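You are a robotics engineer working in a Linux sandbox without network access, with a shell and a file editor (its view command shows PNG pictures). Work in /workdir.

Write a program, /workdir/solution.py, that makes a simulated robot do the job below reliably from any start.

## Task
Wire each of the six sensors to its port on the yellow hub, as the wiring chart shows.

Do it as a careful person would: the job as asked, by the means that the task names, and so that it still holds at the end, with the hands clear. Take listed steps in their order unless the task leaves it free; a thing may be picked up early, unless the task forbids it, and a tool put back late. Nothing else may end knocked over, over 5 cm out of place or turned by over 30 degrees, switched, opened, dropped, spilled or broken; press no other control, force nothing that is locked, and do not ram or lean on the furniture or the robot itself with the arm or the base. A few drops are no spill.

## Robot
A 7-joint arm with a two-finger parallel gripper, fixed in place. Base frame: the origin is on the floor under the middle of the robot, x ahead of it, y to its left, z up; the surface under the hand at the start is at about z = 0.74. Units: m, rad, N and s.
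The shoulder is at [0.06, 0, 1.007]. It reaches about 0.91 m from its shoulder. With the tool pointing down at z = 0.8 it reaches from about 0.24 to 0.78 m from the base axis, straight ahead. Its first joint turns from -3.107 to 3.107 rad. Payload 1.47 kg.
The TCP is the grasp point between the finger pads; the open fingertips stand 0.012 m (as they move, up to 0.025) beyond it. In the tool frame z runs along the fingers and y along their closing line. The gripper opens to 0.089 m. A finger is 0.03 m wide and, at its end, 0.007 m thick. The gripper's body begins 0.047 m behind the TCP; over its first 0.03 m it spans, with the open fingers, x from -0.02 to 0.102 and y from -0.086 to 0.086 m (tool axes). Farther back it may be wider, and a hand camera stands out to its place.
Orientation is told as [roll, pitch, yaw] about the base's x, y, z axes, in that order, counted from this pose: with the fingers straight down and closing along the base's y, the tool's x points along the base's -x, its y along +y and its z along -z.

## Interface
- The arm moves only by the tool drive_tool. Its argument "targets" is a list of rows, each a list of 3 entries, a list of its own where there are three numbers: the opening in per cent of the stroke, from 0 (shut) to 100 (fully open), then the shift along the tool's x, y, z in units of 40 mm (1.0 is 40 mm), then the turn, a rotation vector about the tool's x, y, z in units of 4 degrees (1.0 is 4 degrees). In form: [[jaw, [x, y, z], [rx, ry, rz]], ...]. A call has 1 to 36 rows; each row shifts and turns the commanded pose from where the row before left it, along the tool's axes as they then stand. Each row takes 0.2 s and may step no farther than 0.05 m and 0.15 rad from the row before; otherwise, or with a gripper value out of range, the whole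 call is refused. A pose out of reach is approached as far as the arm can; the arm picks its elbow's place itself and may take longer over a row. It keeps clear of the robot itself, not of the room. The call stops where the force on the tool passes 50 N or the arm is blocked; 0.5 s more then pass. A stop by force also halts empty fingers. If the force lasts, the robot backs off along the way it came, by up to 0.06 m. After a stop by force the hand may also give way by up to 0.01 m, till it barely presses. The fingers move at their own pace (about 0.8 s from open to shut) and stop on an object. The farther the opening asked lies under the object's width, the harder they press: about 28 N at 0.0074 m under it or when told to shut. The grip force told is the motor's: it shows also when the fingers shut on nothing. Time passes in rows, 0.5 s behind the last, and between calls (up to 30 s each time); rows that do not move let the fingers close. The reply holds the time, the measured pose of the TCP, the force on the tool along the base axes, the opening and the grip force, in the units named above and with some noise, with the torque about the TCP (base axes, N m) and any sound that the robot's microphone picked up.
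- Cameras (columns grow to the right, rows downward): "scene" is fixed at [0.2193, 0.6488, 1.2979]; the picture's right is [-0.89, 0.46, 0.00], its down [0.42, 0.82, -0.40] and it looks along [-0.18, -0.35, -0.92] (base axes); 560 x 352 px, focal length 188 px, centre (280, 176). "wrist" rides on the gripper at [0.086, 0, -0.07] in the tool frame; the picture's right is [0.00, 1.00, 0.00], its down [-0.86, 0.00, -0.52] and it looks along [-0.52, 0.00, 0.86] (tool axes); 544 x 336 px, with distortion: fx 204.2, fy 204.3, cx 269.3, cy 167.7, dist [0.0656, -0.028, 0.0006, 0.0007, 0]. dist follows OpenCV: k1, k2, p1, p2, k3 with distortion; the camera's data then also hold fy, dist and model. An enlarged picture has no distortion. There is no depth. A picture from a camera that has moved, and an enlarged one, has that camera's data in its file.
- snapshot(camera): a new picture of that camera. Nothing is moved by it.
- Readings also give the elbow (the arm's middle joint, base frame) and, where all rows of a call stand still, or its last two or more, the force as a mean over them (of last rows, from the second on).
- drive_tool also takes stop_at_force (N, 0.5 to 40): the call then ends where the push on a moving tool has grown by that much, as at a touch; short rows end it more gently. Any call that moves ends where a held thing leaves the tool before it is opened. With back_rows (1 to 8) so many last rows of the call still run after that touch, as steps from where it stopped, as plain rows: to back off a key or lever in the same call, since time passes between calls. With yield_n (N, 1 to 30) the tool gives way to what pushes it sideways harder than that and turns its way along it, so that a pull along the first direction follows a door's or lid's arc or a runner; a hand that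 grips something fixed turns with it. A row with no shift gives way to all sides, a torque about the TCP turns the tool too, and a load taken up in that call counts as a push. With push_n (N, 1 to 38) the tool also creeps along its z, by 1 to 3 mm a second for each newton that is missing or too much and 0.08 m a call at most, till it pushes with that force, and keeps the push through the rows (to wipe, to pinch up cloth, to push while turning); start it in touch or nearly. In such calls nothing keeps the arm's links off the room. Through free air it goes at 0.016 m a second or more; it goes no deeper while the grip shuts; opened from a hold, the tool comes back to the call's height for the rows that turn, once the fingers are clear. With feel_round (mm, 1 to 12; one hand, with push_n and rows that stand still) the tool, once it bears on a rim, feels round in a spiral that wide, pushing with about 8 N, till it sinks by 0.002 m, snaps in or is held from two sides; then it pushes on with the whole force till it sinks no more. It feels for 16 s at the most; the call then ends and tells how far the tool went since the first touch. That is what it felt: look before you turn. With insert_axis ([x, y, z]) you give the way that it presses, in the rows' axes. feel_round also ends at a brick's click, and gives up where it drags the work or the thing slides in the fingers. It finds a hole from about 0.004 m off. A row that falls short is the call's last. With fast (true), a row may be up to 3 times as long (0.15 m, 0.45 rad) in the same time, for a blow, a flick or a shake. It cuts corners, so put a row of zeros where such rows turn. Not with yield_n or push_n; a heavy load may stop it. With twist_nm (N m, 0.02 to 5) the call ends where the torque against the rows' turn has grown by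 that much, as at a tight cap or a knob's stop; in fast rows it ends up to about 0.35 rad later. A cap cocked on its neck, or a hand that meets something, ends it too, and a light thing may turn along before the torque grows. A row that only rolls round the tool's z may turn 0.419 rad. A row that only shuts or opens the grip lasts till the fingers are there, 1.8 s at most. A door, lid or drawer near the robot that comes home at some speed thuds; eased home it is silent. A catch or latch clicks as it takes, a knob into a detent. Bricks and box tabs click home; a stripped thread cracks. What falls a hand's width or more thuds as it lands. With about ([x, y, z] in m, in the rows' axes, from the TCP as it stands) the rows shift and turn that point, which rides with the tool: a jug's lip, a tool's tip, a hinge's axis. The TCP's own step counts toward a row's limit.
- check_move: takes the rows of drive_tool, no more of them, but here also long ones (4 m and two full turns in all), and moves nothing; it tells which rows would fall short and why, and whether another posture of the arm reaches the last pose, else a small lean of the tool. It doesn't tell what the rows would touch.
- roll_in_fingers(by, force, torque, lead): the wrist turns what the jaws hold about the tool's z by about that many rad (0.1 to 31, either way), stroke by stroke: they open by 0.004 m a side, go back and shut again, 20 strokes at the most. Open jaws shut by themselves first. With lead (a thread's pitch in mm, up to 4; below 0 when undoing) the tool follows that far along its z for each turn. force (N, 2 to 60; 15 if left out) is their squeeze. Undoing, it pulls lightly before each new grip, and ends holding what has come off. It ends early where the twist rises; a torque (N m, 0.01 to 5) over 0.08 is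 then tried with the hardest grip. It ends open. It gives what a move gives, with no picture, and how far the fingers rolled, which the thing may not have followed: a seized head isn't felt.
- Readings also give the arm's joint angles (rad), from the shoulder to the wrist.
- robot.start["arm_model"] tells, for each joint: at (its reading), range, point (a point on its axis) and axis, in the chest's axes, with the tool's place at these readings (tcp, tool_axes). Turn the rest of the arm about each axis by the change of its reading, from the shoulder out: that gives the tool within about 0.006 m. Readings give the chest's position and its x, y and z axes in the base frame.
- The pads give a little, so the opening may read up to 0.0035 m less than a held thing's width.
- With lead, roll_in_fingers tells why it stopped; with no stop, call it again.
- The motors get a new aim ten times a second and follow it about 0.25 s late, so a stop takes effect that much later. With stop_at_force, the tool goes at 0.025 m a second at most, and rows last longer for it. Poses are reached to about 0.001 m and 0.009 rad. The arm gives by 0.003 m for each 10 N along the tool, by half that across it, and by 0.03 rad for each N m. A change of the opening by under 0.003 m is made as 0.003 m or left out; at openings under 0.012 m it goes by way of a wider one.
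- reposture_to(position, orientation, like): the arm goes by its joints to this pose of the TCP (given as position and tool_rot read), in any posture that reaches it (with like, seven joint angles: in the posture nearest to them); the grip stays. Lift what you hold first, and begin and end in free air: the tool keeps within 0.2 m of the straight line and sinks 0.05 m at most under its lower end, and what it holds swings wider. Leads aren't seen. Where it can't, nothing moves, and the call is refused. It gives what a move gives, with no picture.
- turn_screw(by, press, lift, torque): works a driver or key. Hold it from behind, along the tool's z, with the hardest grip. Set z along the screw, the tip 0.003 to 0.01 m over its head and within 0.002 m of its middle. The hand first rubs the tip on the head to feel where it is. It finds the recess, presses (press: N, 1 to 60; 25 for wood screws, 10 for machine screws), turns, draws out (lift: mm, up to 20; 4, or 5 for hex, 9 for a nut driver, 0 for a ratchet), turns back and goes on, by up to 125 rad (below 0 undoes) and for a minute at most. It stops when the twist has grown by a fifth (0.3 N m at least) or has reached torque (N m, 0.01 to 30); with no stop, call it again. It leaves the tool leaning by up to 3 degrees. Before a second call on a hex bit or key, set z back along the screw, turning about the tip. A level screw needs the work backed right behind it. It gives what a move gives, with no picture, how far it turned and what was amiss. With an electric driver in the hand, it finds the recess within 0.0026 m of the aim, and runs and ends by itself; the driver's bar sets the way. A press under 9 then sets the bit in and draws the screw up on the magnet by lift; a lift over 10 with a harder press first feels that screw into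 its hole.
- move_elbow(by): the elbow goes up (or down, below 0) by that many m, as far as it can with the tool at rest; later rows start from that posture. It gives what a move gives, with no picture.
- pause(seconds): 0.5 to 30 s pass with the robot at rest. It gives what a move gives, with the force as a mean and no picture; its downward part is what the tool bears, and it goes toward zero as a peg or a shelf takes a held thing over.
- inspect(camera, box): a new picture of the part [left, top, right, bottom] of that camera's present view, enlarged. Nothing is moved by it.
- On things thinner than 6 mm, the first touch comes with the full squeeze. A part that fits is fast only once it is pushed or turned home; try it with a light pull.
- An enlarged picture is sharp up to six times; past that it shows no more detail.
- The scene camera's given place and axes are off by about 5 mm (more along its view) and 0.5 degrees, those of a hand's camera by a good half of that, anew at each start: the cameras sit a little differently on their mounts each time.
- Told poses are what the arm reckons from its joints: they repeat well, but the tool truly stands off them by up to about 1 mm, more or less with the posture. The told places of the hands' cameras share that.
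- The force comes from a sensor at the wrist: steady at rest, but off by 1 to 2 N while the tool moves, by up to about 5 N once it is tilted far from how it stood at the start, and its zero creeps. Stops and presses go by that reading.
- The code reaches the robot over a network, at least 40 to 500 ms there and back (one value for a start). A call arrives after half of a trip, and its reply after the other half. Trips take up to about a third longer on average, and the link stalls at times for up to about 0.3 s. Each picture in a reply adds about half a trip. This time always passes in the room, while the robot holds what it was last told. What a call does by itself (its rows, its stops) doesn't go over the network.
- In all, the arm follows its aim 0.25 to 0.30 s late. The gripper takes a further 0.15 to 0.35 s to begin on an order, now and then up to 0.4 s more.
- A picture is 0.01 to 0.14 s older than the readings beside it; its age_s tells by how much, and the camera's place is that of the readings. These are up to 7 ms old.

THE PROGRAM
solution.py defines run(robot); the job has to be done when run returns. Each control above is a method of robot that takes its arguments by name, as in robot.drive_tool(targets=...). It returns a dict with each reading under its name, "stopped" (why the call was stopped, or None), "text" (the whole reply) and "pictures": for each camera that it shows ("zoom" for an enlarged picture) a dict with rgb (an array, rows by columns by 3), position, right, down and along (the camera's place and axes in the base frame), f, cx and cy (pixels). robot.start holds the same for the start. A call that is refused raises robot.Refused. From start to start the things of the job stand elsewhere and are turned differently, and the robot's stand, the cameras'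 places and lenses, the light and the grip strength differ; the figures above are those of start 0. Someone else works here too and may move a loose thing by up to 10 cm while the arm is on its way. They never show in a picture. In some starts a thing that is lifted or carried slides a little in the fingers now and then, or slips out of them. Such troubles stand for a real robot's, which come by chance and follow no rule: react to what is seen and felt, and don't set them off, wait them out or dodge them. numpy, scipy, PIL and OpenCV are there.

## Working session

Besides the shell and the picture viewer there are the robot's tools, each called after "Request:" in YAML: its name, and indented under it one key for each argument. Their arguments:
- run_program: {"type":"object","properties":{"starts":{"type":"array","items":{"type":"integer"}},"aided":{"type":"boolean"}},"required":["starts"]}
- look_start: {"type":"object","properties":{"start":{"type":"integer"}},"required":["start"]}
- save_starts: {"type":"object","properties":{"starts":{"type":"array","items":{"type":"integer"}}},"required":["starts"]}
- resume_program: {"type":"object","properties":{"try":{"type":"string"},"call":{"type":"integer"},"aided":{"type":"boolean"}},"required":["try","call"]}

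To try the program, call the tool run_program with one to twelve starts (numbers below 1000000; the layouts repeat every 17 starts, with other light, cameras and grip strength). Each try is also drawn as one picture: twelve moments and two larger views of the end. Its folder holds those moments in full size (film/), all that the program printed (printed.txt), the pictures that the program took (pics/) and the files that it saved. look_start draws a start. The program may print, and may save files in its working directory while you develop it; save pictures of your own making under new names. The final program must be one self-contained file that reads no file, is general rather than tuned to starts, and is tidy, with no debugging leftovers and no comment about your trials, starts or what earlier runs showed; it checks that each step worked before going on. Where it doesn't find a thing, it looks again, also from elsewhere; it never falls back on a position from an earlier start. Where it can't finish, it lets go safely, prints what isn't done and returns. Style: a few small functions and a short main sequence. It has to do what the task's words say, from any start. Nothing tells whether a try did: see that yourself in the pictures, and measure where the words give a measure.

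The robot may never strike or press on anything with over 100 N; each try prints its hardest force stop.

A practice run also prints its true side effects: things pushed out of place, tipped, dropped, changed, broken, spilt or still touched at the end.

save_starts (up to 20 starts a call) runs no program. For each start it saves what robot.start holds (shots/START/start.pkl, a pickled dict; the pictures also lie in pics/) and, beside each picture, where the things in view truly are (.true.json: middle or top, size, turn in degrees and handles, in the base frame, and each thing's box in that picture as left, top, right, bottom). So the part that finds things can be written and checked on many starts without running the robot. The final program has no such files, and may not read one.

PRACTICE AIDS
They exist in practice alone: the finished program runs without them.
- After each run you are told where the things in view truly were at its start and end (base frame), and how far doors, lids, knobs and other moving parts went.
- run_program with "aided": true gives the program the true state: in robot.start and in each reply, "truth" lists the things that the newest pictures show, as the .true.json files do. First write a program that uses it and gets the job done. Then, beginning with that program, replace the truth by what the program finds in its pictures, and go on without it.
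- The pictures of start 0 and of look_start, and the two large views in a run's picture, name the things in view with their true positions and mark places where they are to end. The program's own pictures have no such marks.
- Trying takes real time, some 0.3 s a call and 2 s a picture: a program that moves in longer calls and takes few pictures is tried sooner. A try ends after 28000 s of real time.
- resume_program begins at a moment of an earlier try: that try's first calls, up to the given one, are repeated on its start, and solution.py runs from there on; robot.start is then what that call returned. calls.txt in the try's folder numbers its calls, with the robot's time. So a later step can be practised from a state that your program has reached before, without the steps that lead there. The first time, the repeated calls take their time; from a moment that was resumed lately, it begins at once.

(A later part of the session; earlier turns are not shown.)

```bash
cd /workdir && wc -l src/*.py dev/main.py && cat dev/build.sh && cat dev/cfg.py
```

```text
   107 src/a_core.py
    74 src/b_model.py
   179 src/c_arm.py
   196 src/d_view.py
   258 src/e_plug.py
    97 src/f_edge.py
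   180 src/g_cord.py
   368 src/h_plan.py
    68 src/i_chart.py
    96 src/j_bench.py
   216 src/k_act.py
   304 src/l_job.py
    33 src/m_run.py
   100 dev/main.py
  2276 total
#!/bin/bash
cd /workdir; cat src/[a-y]_*.py "$@" > solution.py; python3 -m py_compile solution.py && wc -l solution.py
STEPS=120;REAL=7000;PICS=0;RESUME=[]
```

```bash
cd /workdir && cat src/c_arm.py src/k_act.py
```

```text
# ---------------------------------------------------------------- the arm

class Setback(Exception):
    """A step did not work; the scene has to be looked at anew."""


class Kinematics:
    """Joint model of the arm, used to keep to poses that it reaches with its elbow up."""

    FREE = [0, 1, 3, 4, 5, 6]

    def __init__(self, start):
        model, chest = start["arm_model"], np.array(start["chest position"])
        self.at = np.array(model["at"])
        self.points = np.array(model["point"]) + chest
        self.axes = unit(model["axis"])
        self.tool = Pose(model["tcp"] + chest, Rotation.from_matrix(np.array(model["tool_axes"]).T).as_matrix())

    def forward(self, joints):
        R, t, points, axes = np.eye(3), np.zeros(3), [], []
        for point, axis, angle in zip(self.points, self.axes, joints - self.at):
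            points.append(R @ point + t)
            axes.append(R @ axis)
            Q = turn(axis * angle)
            t, R = t + R @ (point - Q @ point), R @ Q
        return Pose(t, R) @ self.tool, np.array(points), np.array(axes)

    def solve(self, goal, joints):
        joints = np.array(joints, float)
        for _ in range(30):
            pose, points, axes = self.forward(joints)
            error = np.r_[goal.p - pose.p, 0.3 * cv2.Rodrigues(goal.R @ pose.R.T)[0].ravel()]
            if norm(error) < 3e-4:
                return joints
            J = np.vstack([np.cross(axes, pose.p - points).T, 0.3 * axes.T])[:, self.FREE]
            step = J.T @ np.linalg.solve(J @ J.T + 1e-4 * np.eye(6), error)
            joints[self.FREE] += step * min(1, 0.5 / np.abs(step).max())
        return None

    def posture(self, goal):
        """Elbow-up joint angles for a pose, or None where there are no comfortable ones."""
        wrist = goal.p - 0.25 * goal.R[:, 2] - self.points[0]
        heading = bearing(wrist)
        if norm(wrist) > 0.8:
            return None
        roll = wrap(heading - split_tilt(goal.R)[1] + np.pi)
        joints = self.solve(goal, [heading, 0.4, 0, 1.6, 0, 1.2, roll])
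        if joints is None:
            return None
        joints[6] = wrap(joints[6])
        return joints if self.comfortable(joints) else None

    @staticmethod
    def comfortable(joints):
        return 0.6 < joints[3] < 3.0 and abs(joints[4]) < 2.2 and 0.15 < joints[5] < 2.7


def split_tilt(R):
    """A tool orientation as a level turn vector (its lean) and a heading about the vertical."""
    lean = unit(np.cross(-EZ, R[:, 2])) * angle_between(-EZ, R[:, 2])
    upright = turn(-lean) @ R @ DOWN
    return lean, np.arctan2(upright[1, 0], upright[0, 0])


def join_tilt(lean, heading):
    return turn(lean) @ turn(EZ * heading) @ DOWN


def upright(place, height, R):
    """The hand with its fingers straight down at a height over a place, heading as some axes do."""
    return Pose([place[0], place[1], height], join_tilt(np.zeros(3), split_tilt(R)[1]))


class Arm:
    """Moves the tool along poses given in a working frame."""

    def __init__(self, robot):
        self.robot, self.frame = robot, ORIGIN
        self.model = Kinematics(robot.start)
        self.note(robot.start)
        self.jaw = min(self.opening, FULL_OPENING)

    def note(self, reply):
        self.reply = reply
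        self.told = Pose(reply["position"], Rotation.from_euler("xyz", reply["tool_rot"]).as_matrix() @ DOWN)
        self.joints = np.array(reply["joint angles"])
        self.opening = reply["opening"]
        self.force = np.array(reply["ft_force"])
        return reply

    @property
    def pose(self):
        return self.frame.inverse() @ self.told

    def posture(self, pose):
        return self.model.posture(self.frame @ pose)

    def reaches(self, *poses):
        return all(self.posture(pose) is not None for pose in poses)

    def within_reach(self, pose):
        """The pose, or the nearest one at its height that the arm reaches, with the fingers leaning outward if need be."""
        outward = self.outward(pose.p)
        nearby = (Pose(pose.p + shift * outward, turn(np.cross(outward, EZ) * lean) @ pose.R)
                  for shift, lean in grid(sorted(np.arange(-15, 10) * 0.02, key=abs), [0, 0.15, 0.3, 0.45]))
        return next((near for near in nearby if self.reaches(near)), pose)

    def outward(self, places):
        """The level direction from the shoulder to some places."""
        return unit((places - self.frame.local(self.model.points[0])) * [1, 1, 0])

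    def free_turn(self, angle, place):
        """As much of a turn about the vertical as the last joint allows on the way to a place."""
        roll = self.joints[6] + wrap(bearing(self.outward(place)) - bearing(self.outward(self.pose.p)))
        return np.clip(angle, roll - 2.8, roll + 2.8)

    def rows(self, poses, step):
        rows, last, jaw = [], self.pose, 100 * self.jaw / FULL_OPENING
        for pose in poses:
            spin, shift = turn_vector(last.R.T @ pose.R), pose.p - last.p
            count = int(max(1, np.ceil(norm(shift) / step), np.ceil(norm(spin) / 0.145)))
            for k in range(count):
                R = last.R @ turn(spin * k / count)
                rows.append([jaw, (shift @ R / count / 0.04).tolist(), (spin / count / np.radians(4)).tolist()])
            last = pose
        return rows

    def drive(self, rows, **options):
        """Run rows; True if they all ran."""
        for k in range(0, len(rows), 36):
            if self.note(self.robot.drive_tool(targets=rows[k:k + 36], **options))["stopped"]:
                return False
        return True

    def move(self, *poses, step=0.045, **options):
        """Go through some poses; True if the hand got to the last."""
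        return self.drive(self.rows(poses, step), **options) and norm(self.pose.p - poses[-1].p) < 0.015

    def shift(self, vector, **options):
        return self.move(self.pose.moved(vector), **options)

    def grip(self, opening):
        self.jaw = float(np.clip(opening, 0, FULL_OPENING))
        self.move(self.pose)

    def route(self, *goals):
        """Poses from here through the goals that turn the way round that the last joint allows."""
        poses, start, roll = [], self.pose, self.joints[6]
        for goal in goals:
            (lean0, heading0), (lean1, heading1) = split_tilt(start.R), split_tilt(goal.R)
            sweep, end = wrap(heading1 - heading0), self.posture(goal)
            if end is not None and (abs(sweep) > 0.1 or norm((goal.p - start.p)[:2]) > 0.08):
                sweep += 2 * np.pi * np.round((roll - end[6] - sweep) / (2 * np.pi))
            count = int(max(1, np.ceil(np.hypot(sweep, norm(lean1 - lean0)) / 0.135), np.ceil(norm(goal.p - start.p) / 0.045)))
            poses += [Pose(start.p + (goal.p - start.p) * s, join_tilt(lean0 + (lean1 - lean0) * s, heading0 + sweep * s))
                      for s in np.arange(1, count + 1) / count]
            start, roll = goal, roll - sweep + (0 if end is None else wrap(end[6] - roll + sweep))
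        return poses

    def travel(self, goal, height, **options):
        """Go to a pose by way of the given height."""
        goals = [pose.moved(EZ * (height - pose.p[2])) for pose in (self.pose, goal) if pose.p[2] < height - MM]
        return self.move(*self.route(*goals, goal), **options)

    def withdraw(self):
        """Take the hand up and toward the robot."""
        here = self.pose
        self.travel(self.within_reach(here.moved(0.15 * EZ - 0.05 * self.outward(here.p))), here.p[2] + 0.05)

    def raise_elbow(self):
        """Go back to the elbow-up posture if the arm has drifted from it."""
        like = self.posture(self.pose)
        if abs(self.joints[2]) > 0.4 and like is not None:
            try:
                self.note(self.robot.reposture_to(position=self.reply["position"], orientation=self.reply["tool_rot"], like=like.tolist()))
            except self.robot.Refused:
                self.note(self.robot.move_elbow(by=0.2))


# ---------------------------------------------------------------- taking hold

def close_looks(bench, hover, target):
    """Two views of a target, the second from the pose above the grasp."""
    arm, views = bench.arm, []
    asides = [hover.moved(side * 0.05 * hover.R[:, 1] + 0.02 * EZ) for side in (1, -1)]
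    asides = [pose for pose in asides if arm.reaches(pose)]
    for pose in sorted(asides, key=lambda pose: -pose.p[0])[:1] + [hover]:
        if not arm.travel(pose, 0 if views else CLEAR):
            raise Setback("the hand was stopped on its way")
        views.append(bench.eyes.look_at(target, 3))
    return views


def cord_shift(bench, views, lead, index):
    """How far a piece of cord lies from where it was traced."""
    piece = lead.cord[max(0, index - 3):index + 4]
    frame = axes_from(piece[-1] - piece[0], EZ)
    steps = np.linspace(-1, 1, 31) * np.interp(piece[:, 2].mean(), [0.03, 0.12], [6 * MM, 18 * MM])
    shifts = grid(steps, steps, [0]) @ frame.T
    field = CordField(views, stack([solid_depth(view, ()) for view in views]), bench.white, lead.colour, piece[:, 2].mean())
    merit = field((shifts[:, None] + piece).reshape(-1, 3)).reshape(len(shifts), -1).mean(1)
    if merit.max() < 0.1:
        raise Setback("the cord is not where it was")
    good = merit > merit.max() - 0.1
    return shifts[good][norm(shifts[good]).argmin()]


def colour_fits(bench, views, plug):
    """How well each colour suits the cord at a plug's boot."""
    solid = stack([solid_depth(view, [plug]) for view in views])
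    return [boot_fit(CordField(views, solid, bench.white, colour, plug.p[2]), plug) for colour in range(len(COLOURS))]


def go_down(arm, hand, to_table):
    """Go along the fingers to a pose, and on from there till they touch if it is one on the table."""
    idle = arm.force[2]
    if not arm.move(hand.moved(-0.05 * hand.R[:, 2]), hand, stop_at_force=6) and hand.local(arm.pose.p)[2] < -5 * MM:
        raise Setback("the fingers met something")
    for _ in range(5):
        if arm.force[2] - idle > 2.5 or arm.pose.p[2] < hand.p[2] + (-3.5 if to_table else 0.7) * MM:
            break
        arm.shift(hand.R[:, 2] * MM)


def take(bench, scene, lead, grasp):
    """Look closely, go down and close on a cord, or on a plug and draw that free; gives its pose in the hand."""
    arm, hand = bench.arm, grasp.hand
    arm.jaw = grasp.opening
    target = lead.cord[grasp.index] if grasp.plug is None else grasp.plug([0, 0, -0.008])
    views = close_looks(bench, hand.moved(-0.06 * hand.R[:, 2]), target)
    if grasp.plug is None:
        shift = cord_shift(bench, views, lead, grasp.index)
        thing, hand = Pose(target + shift, hand.R), hand.moved(shift)
    else:
        thing = refine_plug(grasp.plug, views, [p for p in scene.plugs if p is not grasp.plug])[0]
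        if orange_share(thing, views) < 0.55 or norm(thing.p - grasp.plug.p) > 6 * MM:
            raise Setback("the plug is not where it was")
        fits = colour_fits(bench, views, thing)
        if max(fits) > max(1.0, fits[lead.colour] + 0.6):
            raise Setback("the plug is on another lead")
        yaw = turn_vector(thing.R @ grasp.plug.R.T) @ hand.R[:, 2]
        hand = hand.turned(hand.R[:, 2] * yaw, grasp.plug.p).moved(thing.p - grasp.plug.p)
    go_down(arm, hand.moved(EZ * max(0, 0.4 * MM - lowest_point(hand, grasp.opening))), lowest_point(grasp.hand, grasp.opening) < 4 * MM)
    arm.grip(0)
    bench.rest = arm.pose
    if abs(arm.opening - grasp.width) > 2.5 * MM:
        raise Setback("the fingers did not close on the thing")
    held = arm.pose.inverse() @ thing
    if grasp.plug is not None:
        arm.shift(0.02 * EZ, step=4 * MM, stop_at_force=25)
    return held


def let_go(bench):
    arm, bench.rest = bench.arm, None
    arm.grip(arm.opening + 10 * MM)
    arm.shift(-0.06 * arm.pose.R[:, 2])


# ---------------------------------------------------------------- carrying

def carry(arm, *goals, insist=False):
    """Move what is held through some poses, stopping if its cord pulls; to insist is to try for the last pose once more."""
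    width = arm.opening
    done = arm.move(*arm.route(*goals), stop_at_force=7) or (insist and arm.move(*arm.route(goals[-1]), stop_at_force=7))
    if arm.opening < 0.6 * width:
        raise Setback("the thing slipped out")
    if not done:
        raise Setback("the cord caught")


def tethered(poses, anchor, tether):
    """Poses drawn in to where a cord from an anchor, if there is one, lets the hand go."""
    if anchor is None:
        return poses
    return [pose.moved(unit(anchor - pose.p) * max(0, norm(anchor - pose.p) - tether)) for pose in poses]


def lift_free(arm, end, tail, R, anchor=None, tether=0.0):
    """Lift what is held till the tail of its cord, which ends at a place, hangs free."""
    here = arm.pose
    poses = [upright(here.p, min(0.15, tail + 0.05), here.R), upright([min(end[0], 0.1), end[1]], tail + 0.11, R)]
    carry(arm, here.moved(-0.03 * here.R[:, 2]), *map(arm.within_reach, tethered(poses, anchor, tether)), insist=anchor is None)


def land(arm, spot, tail, goal, anchor=None, tether=0.0):
    """Set the end of the hanging tail down at a spot, and pay the cord out on the way to a goal."""
    middle = upright(spot + 0.6 * (goal.p - spot), max(0.6 * tail, goal.p[2]), goal.R)
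    poses = tethered([upright(spot, tail + 0.11, goal.R), upright(spot, 0.78 * tail, goal.R), middle, goal], anchor, tether)
    carry(arm, *map(arm.within_reach, poses))


def lay(bench, end, tail, start, goal):
    """Lift a loose lead free, lay its tail from a start, and let go at a goal."""
    arm = bench.arm
    lift_free(arm, end, tail, goal.R)
    bench.rest = arm.within_reach(goal)
    land(arm, start, tail, bench.rest.moved(0.012 * EZ))
    arm.move(bench.rest, stop_at_force=3)
    let_go(bench)


def put_down(bench):
    """After a setback: set down what is held at its place of rest, and take the hand clear."""
    arm, rest = bench.arm, bench.rest
    if rest is not None and arm.opening > 1.5 * MM:
        if norm(arm.pose.p - rest.p) > 5 * MM:
            height = min(0.14, max(arm.pose.p[2], rest.p[2] + 0.04) + 0.5 * norm((arm.pose.p - rest.p)[:2]))
            arm.travel(rest.moved(EZ * 0.045), height, stop_at_force=10)
            arm.shift(-0.043 * EZ, stop_at_force=3)
        let_go(bench)
    elif arm.pose.p[2] < CLEAR - 0.05:
        arm.grip(max(arm.jaw, 12 * MM))
        arm.shift(-0.05 * arm.pose.R[:, 2])
    bench.rest = None


# ---------------------------------------------------------------- putting a plug in

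def roll_upright(arm, held, wall):
    """Roll the held plug in the fingers till its pin points down; gives its new pose in the hand."""
    hands, plugs = roll_path(held, wall)
    away = wall.R[:, 0]
    carry(arm, hands[0].moved(6 * MM * away + 0.04 * EZ), hands[0].moved(6 * MM * away))
    turned = arm.move(*hands, stop_at_force=14)
    held = arm.pose.inverse() @ plugs[-1]
    arm.shift(5 * MM * away + 0.01 * EZ)
    if not turned or arm.opening < BOOT_WIDTH - 1.5 * MM:
        raise Setback("the plug did not turn")
    return held


def measure_held(bench, held):
    """The pose of the held plug in the hand, from a close view."""
    hand = bench.arm.pose
    plug, found = fit_held(hand @ held, bench.eyes.look_at((hand @ held)([0, 0, -0.015]), 4))
    if found < 0.42 or bench.arm.opening < BOOT_WIDTH - 1.5 * MM:
        raise Setback("the plug is not well in the hand")
    return hand.inverse() @ plug


def line_up(bench, held, socket, heading):
    """Bring the held plug's pin just over a socket; gives the plug's pose in the hand."""
    for gap in (15 * MM, 4 * MM, 4 * MM, 4 * MM):
        if angle_between(held.R[:, 2], -EZ) > 0.8:
            raise Setback("the plug has turned in the fingers")
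        carry(bench.arm, plug_over(socket, heading, gap) @ held.inverse())
        before, held = held, measure_held(bench, held)
        if norm(before(PIN_TIP) - held(PIN_TIP)) < MM and gap < 5 * MM:
            break
    return held


def press(arm, ready, most):
    """Press straight down from a pose, harder and harder, and ease off again; gives whether it clicked and how far it went."""
    arm.move(ready)
    idle, depths, clicked = arm.force[2], [0.0], False
    while not clicked and arm.force[2] - idle < most and len(depths) < 12 and depths[-1] < 0.015:
        arm.move(ready.moved(-EZ * (depths[-1] + 5 * MM)), step=2.5 * MM)
        depths.append(ready.p[2] - arm.pose.p[2])
        clicked = "snap" in arm.reply["text"]
        if arm.force[2] - idle > 10 and depths[-1] < min(6 * MM, depths[-2] + 0.8 * MM):
            break
    arm.shift(EZ * max(0, arm.force[2] - idle) * 0.5 * MM)
    return clicked, depths[-1]


def push_home(bench, socket):
    """Press with the shut fingers on the cap of a plug that stands in a socket, and note how deep they get; True if it is home."""
    arm = bench.arm
    ready = Pose(plug_over(socket, 0, HOME)(CAP) + (TIP_Z + 12 * MM) * EZ, turn(EZ * np.pi) @ DOWN)
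    arm.travel(ready.moved(0.06 * EZ), CLEAR)
    arm.grip(0)
    if arm.opening > 1.5 * MM or not arm.move(ready, stop_at_force=6):
        raise Setback("the fingers met something")
    clicked, depth = press(arm, ready, 28)
    bench.depths[socket] = press(arm, ready, 28)[1] if clicked else depth
    arm.move(ready.moved(0.06 * EZ))
    return bench.felt_home(socket)


def push_in(bench, held, socket, heading):
    """Push the held plug into a socket and let go; True if it is home."""
    arm = bench.arm
    for _ in range(3):
        held = line_up(bench, held, socket, heading)
        ready = plug_over(socket, heading, 3 * MM) @ held.inverse()
        clicked, depth = press(arm, ready, 21)
        if clicked or (depth > 6 * MM and stands_in(arm.pose @ measure_held(bench, held), socket)):
            let_go(bench)
            return clicked or push_home(bench, socket)
        carry(arm, ready.moved(0.01 * EZ))
    raise Setback("the plug did not find the socket")
```

```bash
cd /workdir && cat src/j_bench.py src/l_job.py src/m_run.py
```

```text
# ---------------------------------------------------------------- looking at the bench

CLEAR = 0.17
HOME_DEPTH = 13.3 * MM
# Places for the camera, each with the x at which it looks and the pitch of the hand.
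STANDPOINTS = np.array([(0, y, 0.03, 0.45) for y in (-0.33, -0.11, 0.11, 0.33)]
                       + [(0.18, y, 0.16, 0.45) for y in (-0.37, -0.19, 0, 0.19, 0.37)]
                       + [(0.09, y, -0.02, 0.2) for y in (-0.22, 0, 0.22)]
                       + [(-0.06, y, -0.135, 0.1) for y in (-0.24, 0, 0.24)]
                       + [(-0.15, y, -0.145, 0.25) for y in (-0.36, -0.12, 0.12, 0.36)])


class Bench:
    """The arm and its camera at the board, and what is known of the job."""

    def __init__(self, robot):
        self.robot, self.arm = robot, Arm(robot)
        self.eyes = Eyes(robot, self.arm)
        self.white, self.wiring = None, []
        self.seated, self.colours, self.depths, self.tried = {}, {}, {}, []
        self.rest = None

    def stand_at(self, eye, spin=0.0, pitch=0.45, roll=0.0):
        """Bring the camera to a place, or as near to it as the arm reaches."""
        outward = self.arm.outward(eye)
        for shift, more_spin, more_pitch in grid(sorted(np.arange(-0.25, 0.15, 0.025), key=abs), [0, 0.5, -0.5], [0, 0.2, -0.2]):
            R = turn(EZ * (np.pi + spin + more_spin)) @ DOWN @ turn(EY * (pitch + more_pitch)) @ turn(EX * roll)
            pose = Pose(eye + shift * outward - R @ self.eyes.seat.p, R)
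            if self.arm.reaches(pose):
                self.arm.travel(pose, CLEAR)
                return self.arm.raise_elbow()

    def look_round(self, interest=None, aside=0.0):
        """Views from so far aside of all standpoints, or of those that show some places of interest."""
        left = [stand for stand in STANDPOINTS if interest is None
                or ((np.abs(interest[:, 0] - stand[2]) < 0.14) & (np.abs(interest[:, 1] - stand[1]) < 0.28)).any()]
        self.arm.jaw, views = FULL_OPENING, []
        while left:
            x, y, aim, pitch = left.pop(norm(np.array(left)[:, :2] - self.arm.pose.p[:2]).argmin())
            self.stand_at(np.array([x, y + aside, 0.29]), pitch=pitch)
            views += [self.eyes.look_at([aim, np.clip(y + side, -0.32, 0.32), 0], 1.7) for side in (-0.13, 0.13)]
        return views

    def settle_in(self, aside):
        """Find the board and how the camera sits on the hand; gives the views taken for that, from so far aside."""
        self.arm.frame = find_board(View(self.robot.snapshot(camera="scene")["pictures"]["scene"]))
        self.arm.jaw = FULL_OPENING
        self.arm.raise_elbow()
        self.stand_at(np.array([0.1, aside, 0.38]), pitch=0.3)
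        self.arm.frame = find_board(self.eyes.look_at([0.05, 0, 0], 1.05).placed(ORIGIN, ORIGIN))
        views = []
        for side in (-1, 1):
            self.stand_at(np.array([0.06, aside + 0.1 * side, 0.28]), 1.3 * side, -0.1, -0.25 * side)
            views += [self.eyes.look_at([0.03, side * y, 0.03], 2.2) for y in (0.07, -0.06)]
        views += self.look_round(HOLES)
        self.arm.frame, self.eyes.mount = calibrate(views, self.arm.frame)
        self.white = label_white(views)
        return views

    def learn_wiring(self, board_views):
        for eye, spin in (([0.02, 0, 0.42], 3.0), ([-0.03, 0.05, 0.46], -2.9), ([0, -0.05, 0.38], 2.8)):
            self.stand_at(np.array(eye), spin, -0.8)
            try:
                self.wiring = read_chart(self.eyes.look_at(CHART([0, -0.14, 0]), 1.1), board_views)
                return
            except Setback as setback:
                print("Looking again:", setback)
        raise Setback("the chart could not be read")

    def felt_home(self, socket):
        """Whether the fingers, if they have pressed on the plug in a socket, got as deep as on the others."""
        usual = np.median([HOME_DEPTH, HOME_DEPTH, *self.depths.values()])
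        return -MM < self.depths.get(socket, usual) - usual < 2.5 * MM

    def check_seated(self, views):
        """Note how the seated plugs are turned now, and forget those that are not home."""
        self.seated = {socket: plug for socket, plug in self.seated.items() if self.felt_home(socket)}
        for socket, plug in list(self.seated.items()):
            seen, others = views_of(views, plug.p), [other for other in self.seated.values() if other is not plug]
            if len(seen) >= 2:
                eyes, rays = outline_rays(seen, plug.p, 110, others)
                turned = [plug_over(socket, heading, HOME) for heading in np.arange(-np.pi, np.pi, 0.07)]
                plug = self.seated[socket] = max(turned, key=lambda t: np.exp(-(silhouette(t, eyes, rays)[0] / MM) ** 2).sum())
                if orange_share(plug, seen) < 0.4 or refine_plug(plug, seen, others)[0].p[2] > plug.p[2] + 5 * MM:
                    del self.seated[socket]

    def scene_in(self, views):
        self.check_seated(views)
        known = {plug: self.colours[socket] for socket, plug in self.seated.items()}
        plugs = list(known) + find_plugs(views, list(known))
        scene = Scene(views, plugs, find_leads(views, self.white, plugs, known))
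        for view in views:
            view.cache.clear()
        return scene


# ---------------------------------------------------------------- the steps of the job

TAIL = CORD_LENGTH + 0.035
MOST_STEPS = 120


def seat(bench, lead, socket, home):
    if not home:
        raise Setback("the plug did not click in")
    bench.seated[socket], bench.colours[socket] = plug_over(socket, 0, HOME), lead.colour
    bench.depths.pop(socket, None)


def approach(arm, above, anchor):
    """Poses up to one above a socket; where the cord from an anchor has much slack, they hang it out to the robot's side."""
    poses = [arm.pose.moved(EZ * max(0, above.p[2] - arm.pose.p[2])), above]
    if anchor is not None and norm(above.p - anchor) < 0.17:
        poses.insert(1, tethered([above.moved([-0.05, 0, 0.2])], anchor, TETHER - 0.04)[0])
    return tethered(poses, anchor, TETHER)


def plug_in(bench, scene, lead, grasp, socket, partner):
    """Take a plug and put it into a socket; gives the places where its lead should then lie."""
    if socket not in bench.seated and stands_in(grasp.plug, socket):
        return seat(bench, lead, socket, push_home(bench, socket))
    arm, balls = bench.arm, scene.without(lead, bench.seated.get(partner)).obstacles(SOCKETS[socket], 1)
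    anchor = cord_root(bench.seated[partner]) if partner in bench.seated else None
    held = take(bench, scene, lead, grasp)
    bench.seated.pop(socket, None)
    wall = best_wall(arm, balls, held, socket, anchor)
    first = plug_over(socket, 0, 0) @ held.inverse() if wall is None else roll_path(held, wall)[0][0]
    here, over, places = arm.pose, upright(first.p, 0.15, first.R), [SOCKETS[socket], SOCKETS[partner]]
    if anchor is None:
        spot = landing_spot(balls, [first.p, plug_over(socket, 0, HOME).p], partner)
        lift_free(arm, lead.cord[-1 if grasp.plug is lead.plugs[0] else 0], TAIL, over.R)
        bench.rest = arm.within_reach(upright(best_lane(arm, balls, 0, spot)[1], 0.03, over.R))
        land(arm, spot, TAIL, over)
        places.append(spot)
    else:
        poses = [here.moved(-0.03 * here.R[:, 2]), upright(here.p, 0.15, here.R), over]
        carry(arm, *tethered(poses, anchor, max(TETHER - 0.015, norm(here.p - anchor) - 0.02)))
    if wall is not None:
        held = roll_upright(arm, measure_held(bench, held), wall)
    heading = best_heading(arm, balls, held, socket, partner)
    carry(arm, *approach(arm, plug_over(socket, heading, 0.055) @ held.inverse(), anchor))
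    seat(bench, lead, socket, push_in(bench, held, socket, heading))
    return np.array(places)


def lay_plug(bench, scene, lead, grasp):
    """Take a loose lead by a plug and lay it flat on the free table."""
    far_end = lead.cord[-1 if grasp.plug is lead.plugs[0] else 0]
    start, finish = best_lane(bench.arm, scene.without(lead).obstacles(np.zeros(3), 1), TAIL, far_end)
    lay(bench, far_end, TAIL, start, laid_flat(take(bench, scene, lead, grasp), finish, start - finish))


def straighten(bench, scene, lead, grasp, socket, partner):
    """Pull a half wired lead straight by its loose plug, and lay that flat; gives the places where it should then lie."""
    arm, anchor = bench.arm, bench.seated[partner].p
    finish = drawn_end(scene.without(lead).obstacles(anchor, 1), anchor, lead.cord[-1], SOCKETS[socket])
    way = unit((finish - anchor) * [1, 1, 0])
    held = take(bench, scene, lead, grasp)
    goal = laid_flat(held, finish, turn(EZ * arm.free_turn(unwinding(lead, -way), finish)) @ grasp.plug.R[:, 0])
    here, height = arm.pose, max(arm.pose.p[2] + 0.02, 0.06 if lead.cord[-1, 0] < -0.07 else 0.15)
    poses = [here.moved(-0.02 * here.R[:, 2]), upright(here.p, height, here.R), upright(here.p, height, goal.R)]
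    carry(arm, *tethered(poses, anchor, max(0.24, norm(here.p - anchor) - 0.02)))
    bench.rest = goal.moved(-0.1 * way)
    carry(arm, upright(bench.rest.p, height, goal.R), bench.rest.moved(0.012 * EZ))
    arm.move(goal.moved(6 * MM * EZ + 0.025 * way), step=3 * MM, stop_at_force=4)
    PROBE(arm, anchor)
    arm.move(goal.moved(way * ((arm.pose.p - goal.p) @ way - 0.012)), stop_at_force=4)
    let_go(bench)
    return np.array([anchor, SOCKETS[socket], finish])


def lay_out(bench, scene, lead, grasp):
    """Pinch a loose lead's cord and lay it flat on the free table."""
    lengths = np.array([grasp.index, len(lead.cord) - 1 - grasp.index]) * CORD_STEP
    end, tail = lengths.argmax(), lengths.max() + 0.035
    start, finish = best_lane(bench.arm, scene.without(lead).obstacles(np.zeros(3), 1), tail, lead.cord[-end])
    trailing = np.sign((lead.cord[grasp.index + 4 * end - 2] - lead.cord[grasp.index]) @ grasp.hand.R[:, 0])
    take(bench, scene, lead, grasp)
    lay(bench, lead.cord[-end], tail, start, Pose(finish + 0.045 * EZ, axes_from(-EZ, trailing * (start - finish))))


def bring_over(bench, scene, lead, grasp, socket, partner):
    """Pinch the cord of a half wired lead and lay its loose end on the free table; gives the places where it should then lie."""
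    arm, anchor = bench.arm, bench.seated[partner].p
    tether, tail = grasp.index * CORD_STEP - 0.015, (len(lead.cord) - grasp.index) * CORD_STEP + 0.03
    finish = drawn_end(scene.without(lead).obstacles(anchor, 1), anchor, lead.cord[-1] * [0, 1, 0], SOCKETS[socket])
    trailing = np.sign((lead.cord[grasp.index + 2] - lead.cord[grasp.index]) @ grasp.hand.R[:, 0])
    spot = np.array([-0.21, anchor[1] + 0.6 * (finish[1] - anchor[1]), 0.047])
    goal = tethered([Pose(spot, axes_from(-EZ, trailing * (spot - anchor)))], anchor, tether)[0]
    take(bench, scene, lead, grasp)
    lift_free(arm, lead.cord[-1], tail, goal.R, anchor, tether)
    bench.rest = goal
    land(arm, finish, tail, goal, anchor, tether)
    let_go(bench)
    return np.array([anchor, SOCKETS[socket], goal.p, finish])


def pull_aside(bench, scene, lead, grasp):
    """Draw a wired lead's cord off the sockets, to the robot's side."""
    arm = bench.arm
    take(bench, scene, lead, grasp)
    here = arm.pose
    arm.move(here.moved(0.01 * EZ), Pose([-0.11, here.p[1], max(here.p[2], 0.09)], here.R), stop_at_force=4)
    let_go(bench)


# ---------------------------------------------------------------- choosing the next step

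class Step:
    """An action that begins with a grasp on a lead, and what it costs."""

    def __init__(self, action, lead, grasp, *sockets):
        self.action, self.lead, self.grasp, self.sockets = action, lead, grasp, sockets
        self.cost = grasp.cost


def cheapest(steps):
    return min(steps, key=lambda step: step.cost, default=Step(None, None, NO_GRASP))


def lead_balls(lead):
    return Scene([], lead.plugs, [lead]).obstacles(np.zeros(3), 1)


def cover(scene, lead):
    """How many other leads lie on a lead."""
    own, count = lead_balls(lead), 0
    for other in scene.leads:
        balls = lead_balls(other)
        i, j = np.nonzero(cdist(own[:, :2], balls[:, :2]) < own[:, 3:4] + balls[:, 3] + MM)
        count += other is not lead and (balls[j, 2] > own[i, 2]).any()
    return count


def on_socket(balls, socket):
    return ((norm(balls[:, :2] - SOCKETS[socket, :2]) < balls[:, 3] + 7.5 * MM) & (balls[:, 2] < TOP + 0.05)).any()


def in_the_way(balls, pair):
    """How much some balls lie on a pair of sockets, or where the lead between them is to run."""
    low, high = np.sort(SOCKETS[list(pair), 1])
    between = (balls[:, 0] < 0.01) & (balls[:, 1] > low - 0.03) & (balls[:, 1] < high + 0.03)
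    return 0.3 * between.sum() + 10 * any(on_socket(balls, socket) for socket in pair)


def mistrust(bench, lead, places, action):
    """A cost for each of some places on a lead, by how often an action has begun there, and on that lead at all."""
    tried = np.reshape([place for name, colour, place in bench.tried if (name, colour) == (action.__name__, lead.colour)], (-1, 3))
    return (cdist(np.reshape(places, (-1, 3)), tried) < 0.025).sum(1) + 0.25 * len(tried)


def shows_all(scene):
    return len(scene.views) == 2 * len(STANDPOINTS)


def is_loose(bench, lead):
    return not any(plug in bench.seated.values() for plug in lead.plugs)


def by_plug(bench, scene, lead, plug, action, *sockets):
    """The step that does an action with the grasp on a plug that suits it."""
    site = Site(scene, lead, plug, None if action is plug_in else unwinding(lead) if action is straighten else 0.0)
    step = Step(action, lead, plug_grasp(bench.arm, site, plug), *sockets)
    under_fittings = box_distance(plug_balls(plug)[:, :3], FITTINGS[:2]).min() < 6 * MM
    near_boot = lead.clarity[norm(lead.cord - plug(BOOT_END)) < 0.03].mean()
    step.cost += mistrust(bench, lead, plug.p, action)[0] + 1.5 * under_fittings
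    step.cost += 3 * max(0, 0.4 - near_boot) + 1.5 * max(0, site.hook - 1.5) * (action is plug_in)
    return step


def laying_out(bench, scene, lead):
    """The best step that takes a loose lead to the free table, by a plug or by its cord."""
    steps = [by_plug(bench, scene, lead, plug, lay_plug) for plug in lead.plugs]
    for step in steps:
        step.cost += 2
    if cheapest(steps).cost > 2.8:
        from_end = np.minimum(np.arange(len(lead.cord)), np.arange(len(lead.cord))[::-1])
        wish = 2.8 + 0.03 * np.abs(from_end - 12) + mistrust(bench, lead, lead.cord, lay_out)
        steps.append(Step(lay_out, lead, cord_grasp(bench.arm, scene, lead, wish)))
    return cheapest(steps)


def bringing_over(bench, scene, lead, socket, partner):
    index = np.arange(len(lead.cord))
    wish = np.where(index < 20, np.inf, 2.5 + 0.002 * (index - 52) ** 2) + mistrust(bench, lead, lead.cord, bring_over)
    return Step(bring_over, lead, cord_grasp(bench.arm, scene, lead, wish), socket, partner)


def pulling_aside(bench, scene, lead, socket):
    """The best step that takes a plugged-in lead off a socket: by its cord, or else by drawing it out of its sensor."""
    wish = 15 * norm(lead.cord - SOCKETS[socket]) + 0.05 * np.abs(np.arange(len(lead.cord)) - len(lead.cord) / 2)
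    steps = [Step(pull_aside, lead, cord_grasp(bench.arm, scene, lead, wish + 2 * mistrust(bench, lead, lead.cord, pull_aside)))]
    for sensor, port in bench.wiring:
        if bench.seated.get(sensor) in lead.plugs and bench.seated.get(port) in lead.plugs:
            lead.begin_at(bench.seated[port])
            steps.append(by_plug(bench, scene, lead, lead.plugs[1], straighten, sensor, port))
            steps[-1].cost += 3.5
    return cheapest(steps)


def clearing(bench, scene, step):
    """The step itself, or one that frees its socket if another lead lies on it."""
    for lead in scene.leads if step.action is plug_in else ():
        if lead is not step.lead and on_socket(lead_balls(lead), step.sockets[0]):
            if is_loose(bench, lead):
                return laying_out(bench, scene, lead)
            return pulling_aside(bench, scene, lead, step.sockets[0])
    return step


def finish_lead(bench, scene, socket, partner):
    """The best step for the loose end of the lead that is in the partner socket; the last resort is to put the lead in anew."""
    lead = next((lead for lead in scene.leads if bench.seated[partner] in lead.plugs), None)
    if lead is None:
        return cheapest([])
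    lead.begin_at(bench.seated[partner])
    steps = []
    if len(lead.plugs) == 2:
        steps = [by_plug(bench, scene, lead, lead.plugs[1], action, socket, partner) for action in (plug_in, straighten)]
        steps[0].cost += 2.5 * would_loop(bench.arm, lead, socket)
        steps[1].cost += 1.5
    if cheapest(steps).cost > 2.5:
        steps.append(bringing_over(bench, scene, lead, socket, partner))
        steps[-1].cost += 2 * (len(steps) > 1 and lead.cord[-1, 0] < -0.1)
    if cheapest(steps).cost > 4.5 and shows_all(scene):
        steps.append(by_plug(bench, scene, lead, lead.plugs[0], plug_in, partner, socket))
        steps[-1].cost += 4.5
    return cheapest(steps)


def begin_lead(bench, scene, pairs):
    """The best step for the loose lead that is best taken next."""
    loose, options = [lead for lead in scene.leads if pairs and is_loose(bench, lead)], []
    for lead in loose:
        others = np.vstack([lead_balls(other) for other in loose if other is not lead] + [np.zeros((0, 5))])
        costs = [in_the_way(others, pair) + 4 * (norm(np.subtract(*SOCKETS[list(pair)])) < 0.15) + 5 * abs(SOCKETS[pair[0], 1])
                 for pair in pairs]
        on_board = min(3.0, 0.2 * (lead.cord[:, 0] < 0.015).sum())
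        doubt = 3 * (len(lead.plugs) < 2) + 4 * max(0, 0.5 - lead.clarity.mean())
        options.append((min(costs) + 2 * cover(scene, lead) + doubt - on_board, lead, pairs[np.argmin(costs)]))
    best = cheapest([])
    for cost, lead, (sensor, port) in sorted(options, key=lambda option: option[0]):
        if cost < best.cost - 0.5:
            step = cheapest([by_plug(bench, scene, lead, plug, plug_in, port, sensor) for plug in lead.plugs])
            if step.cost > 2:
                step = cheapest([step, laying_out(bench, scene, lead)])
            step.cost += cost
            best = cheapest([best, step])
    return best


def choose_step(bench, scene):
    halves = [(a, b) for pair in bench.wiring for a, b in (pair, pair[::-1]) if b in bench.seated and a not in bench.seated]
    step = cheapest([finish_lead(bench, scene, *half) for half in halves])
    if step.cost == np.inf and (not halves or shows_all(scene)):
        step = begin_lead(bench, scene, [pair for pair in bench.wiring if not set(pair) & set(bench.seated)])
    freeing = clearing(bench, scene, step)
    return freeing if freeing.cost < 6 else step


def next_step(bench, scene):
    """Do what brings the job on; gives the places to look at afterwards, or None for the whole bench."""
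    step = choose_step(bench, scene)
    if step.cost == np.inf:
        raise Setback("nothing is seen that can be taken")
    grasp = step.grasp
    bench.tried.append((step.action.__name__, step.lead.colour, step.lead.cord[grasp.index] if grasp.plug is None else grasp.plug.p))
    places = step.action(bench, scene, step.lead, grasp, *step.sockets)
    if step.action is plug_in:
        bench.tried = [entry for entry in bench.tried if entry[1] != step.lead.colour]
    return places if sum(socket in bench.seated for socket in step.sockets) == 1 else None


def check_home(bench, sockets):
    """Press on the plugs in some sockets, striking each off the list."""
    while sockets:
        push_home(bench, sockets.pop())


def wire_up(bench, views):
    """Step by step, till touch and a last look show all plugs home."""
    unchecked = []
    for count in range(MOST_STEPS):
        try:
            scene = bench.scene_in(views)
            if len(bench.seated) < len(SOCKETS):
                unchecked = sorted(range(len(SOCKETS)), key=lambda socket: SOCKETS[socket, 1])
                interest = next_step(bench, scene)
            elif unchecked:
                interest = check_home(bench, unchecked)
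            else:
                return
        except (Setback, ValueError, bench.robot.Refused) as setback:
            print("Looking again:", setback)
            put_down(bench)
            interest = None
        views = bench.look_round(interest, 0.025 * (count % 3 - 1))
    raise Setback("the leads have been tried often enough")


# ---------------------------------------------------------------- the job

def get_ready(bench):
    """Find the board and read the chart, looking again from elsewhere if need be; gives the views of the board."""
    for aside in (0.0, 0.05, -0.05):
        try:
            views = bench.settle_in(aside)
            bench.learn_wiring(views)
            return views
        except Setback as setback:
            print("Looking again:", setback)
            bench.arm.withdraw()
    raise Setback("the board or the chart could not be made out")


def report(bench):
    for sensor, port in bench.wiring:
        if not {sensor, port} <= set(bench.seated):
            print(f"Not done: sensor {sensor - len(PORTS) + 1} from the left is not wired to port {port + 1}.")


def run(robot):
    bench = Bench(robot)
    try:
        wire_up(bench, get_ready(bench))
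        print("All six sensors are wired.")
    except (Setback, robot.Refused) as trouble:
        print("The job is not done:", trouble)
        put_down(bench)
        report(bench)
    bench.arm.withdraw()
```

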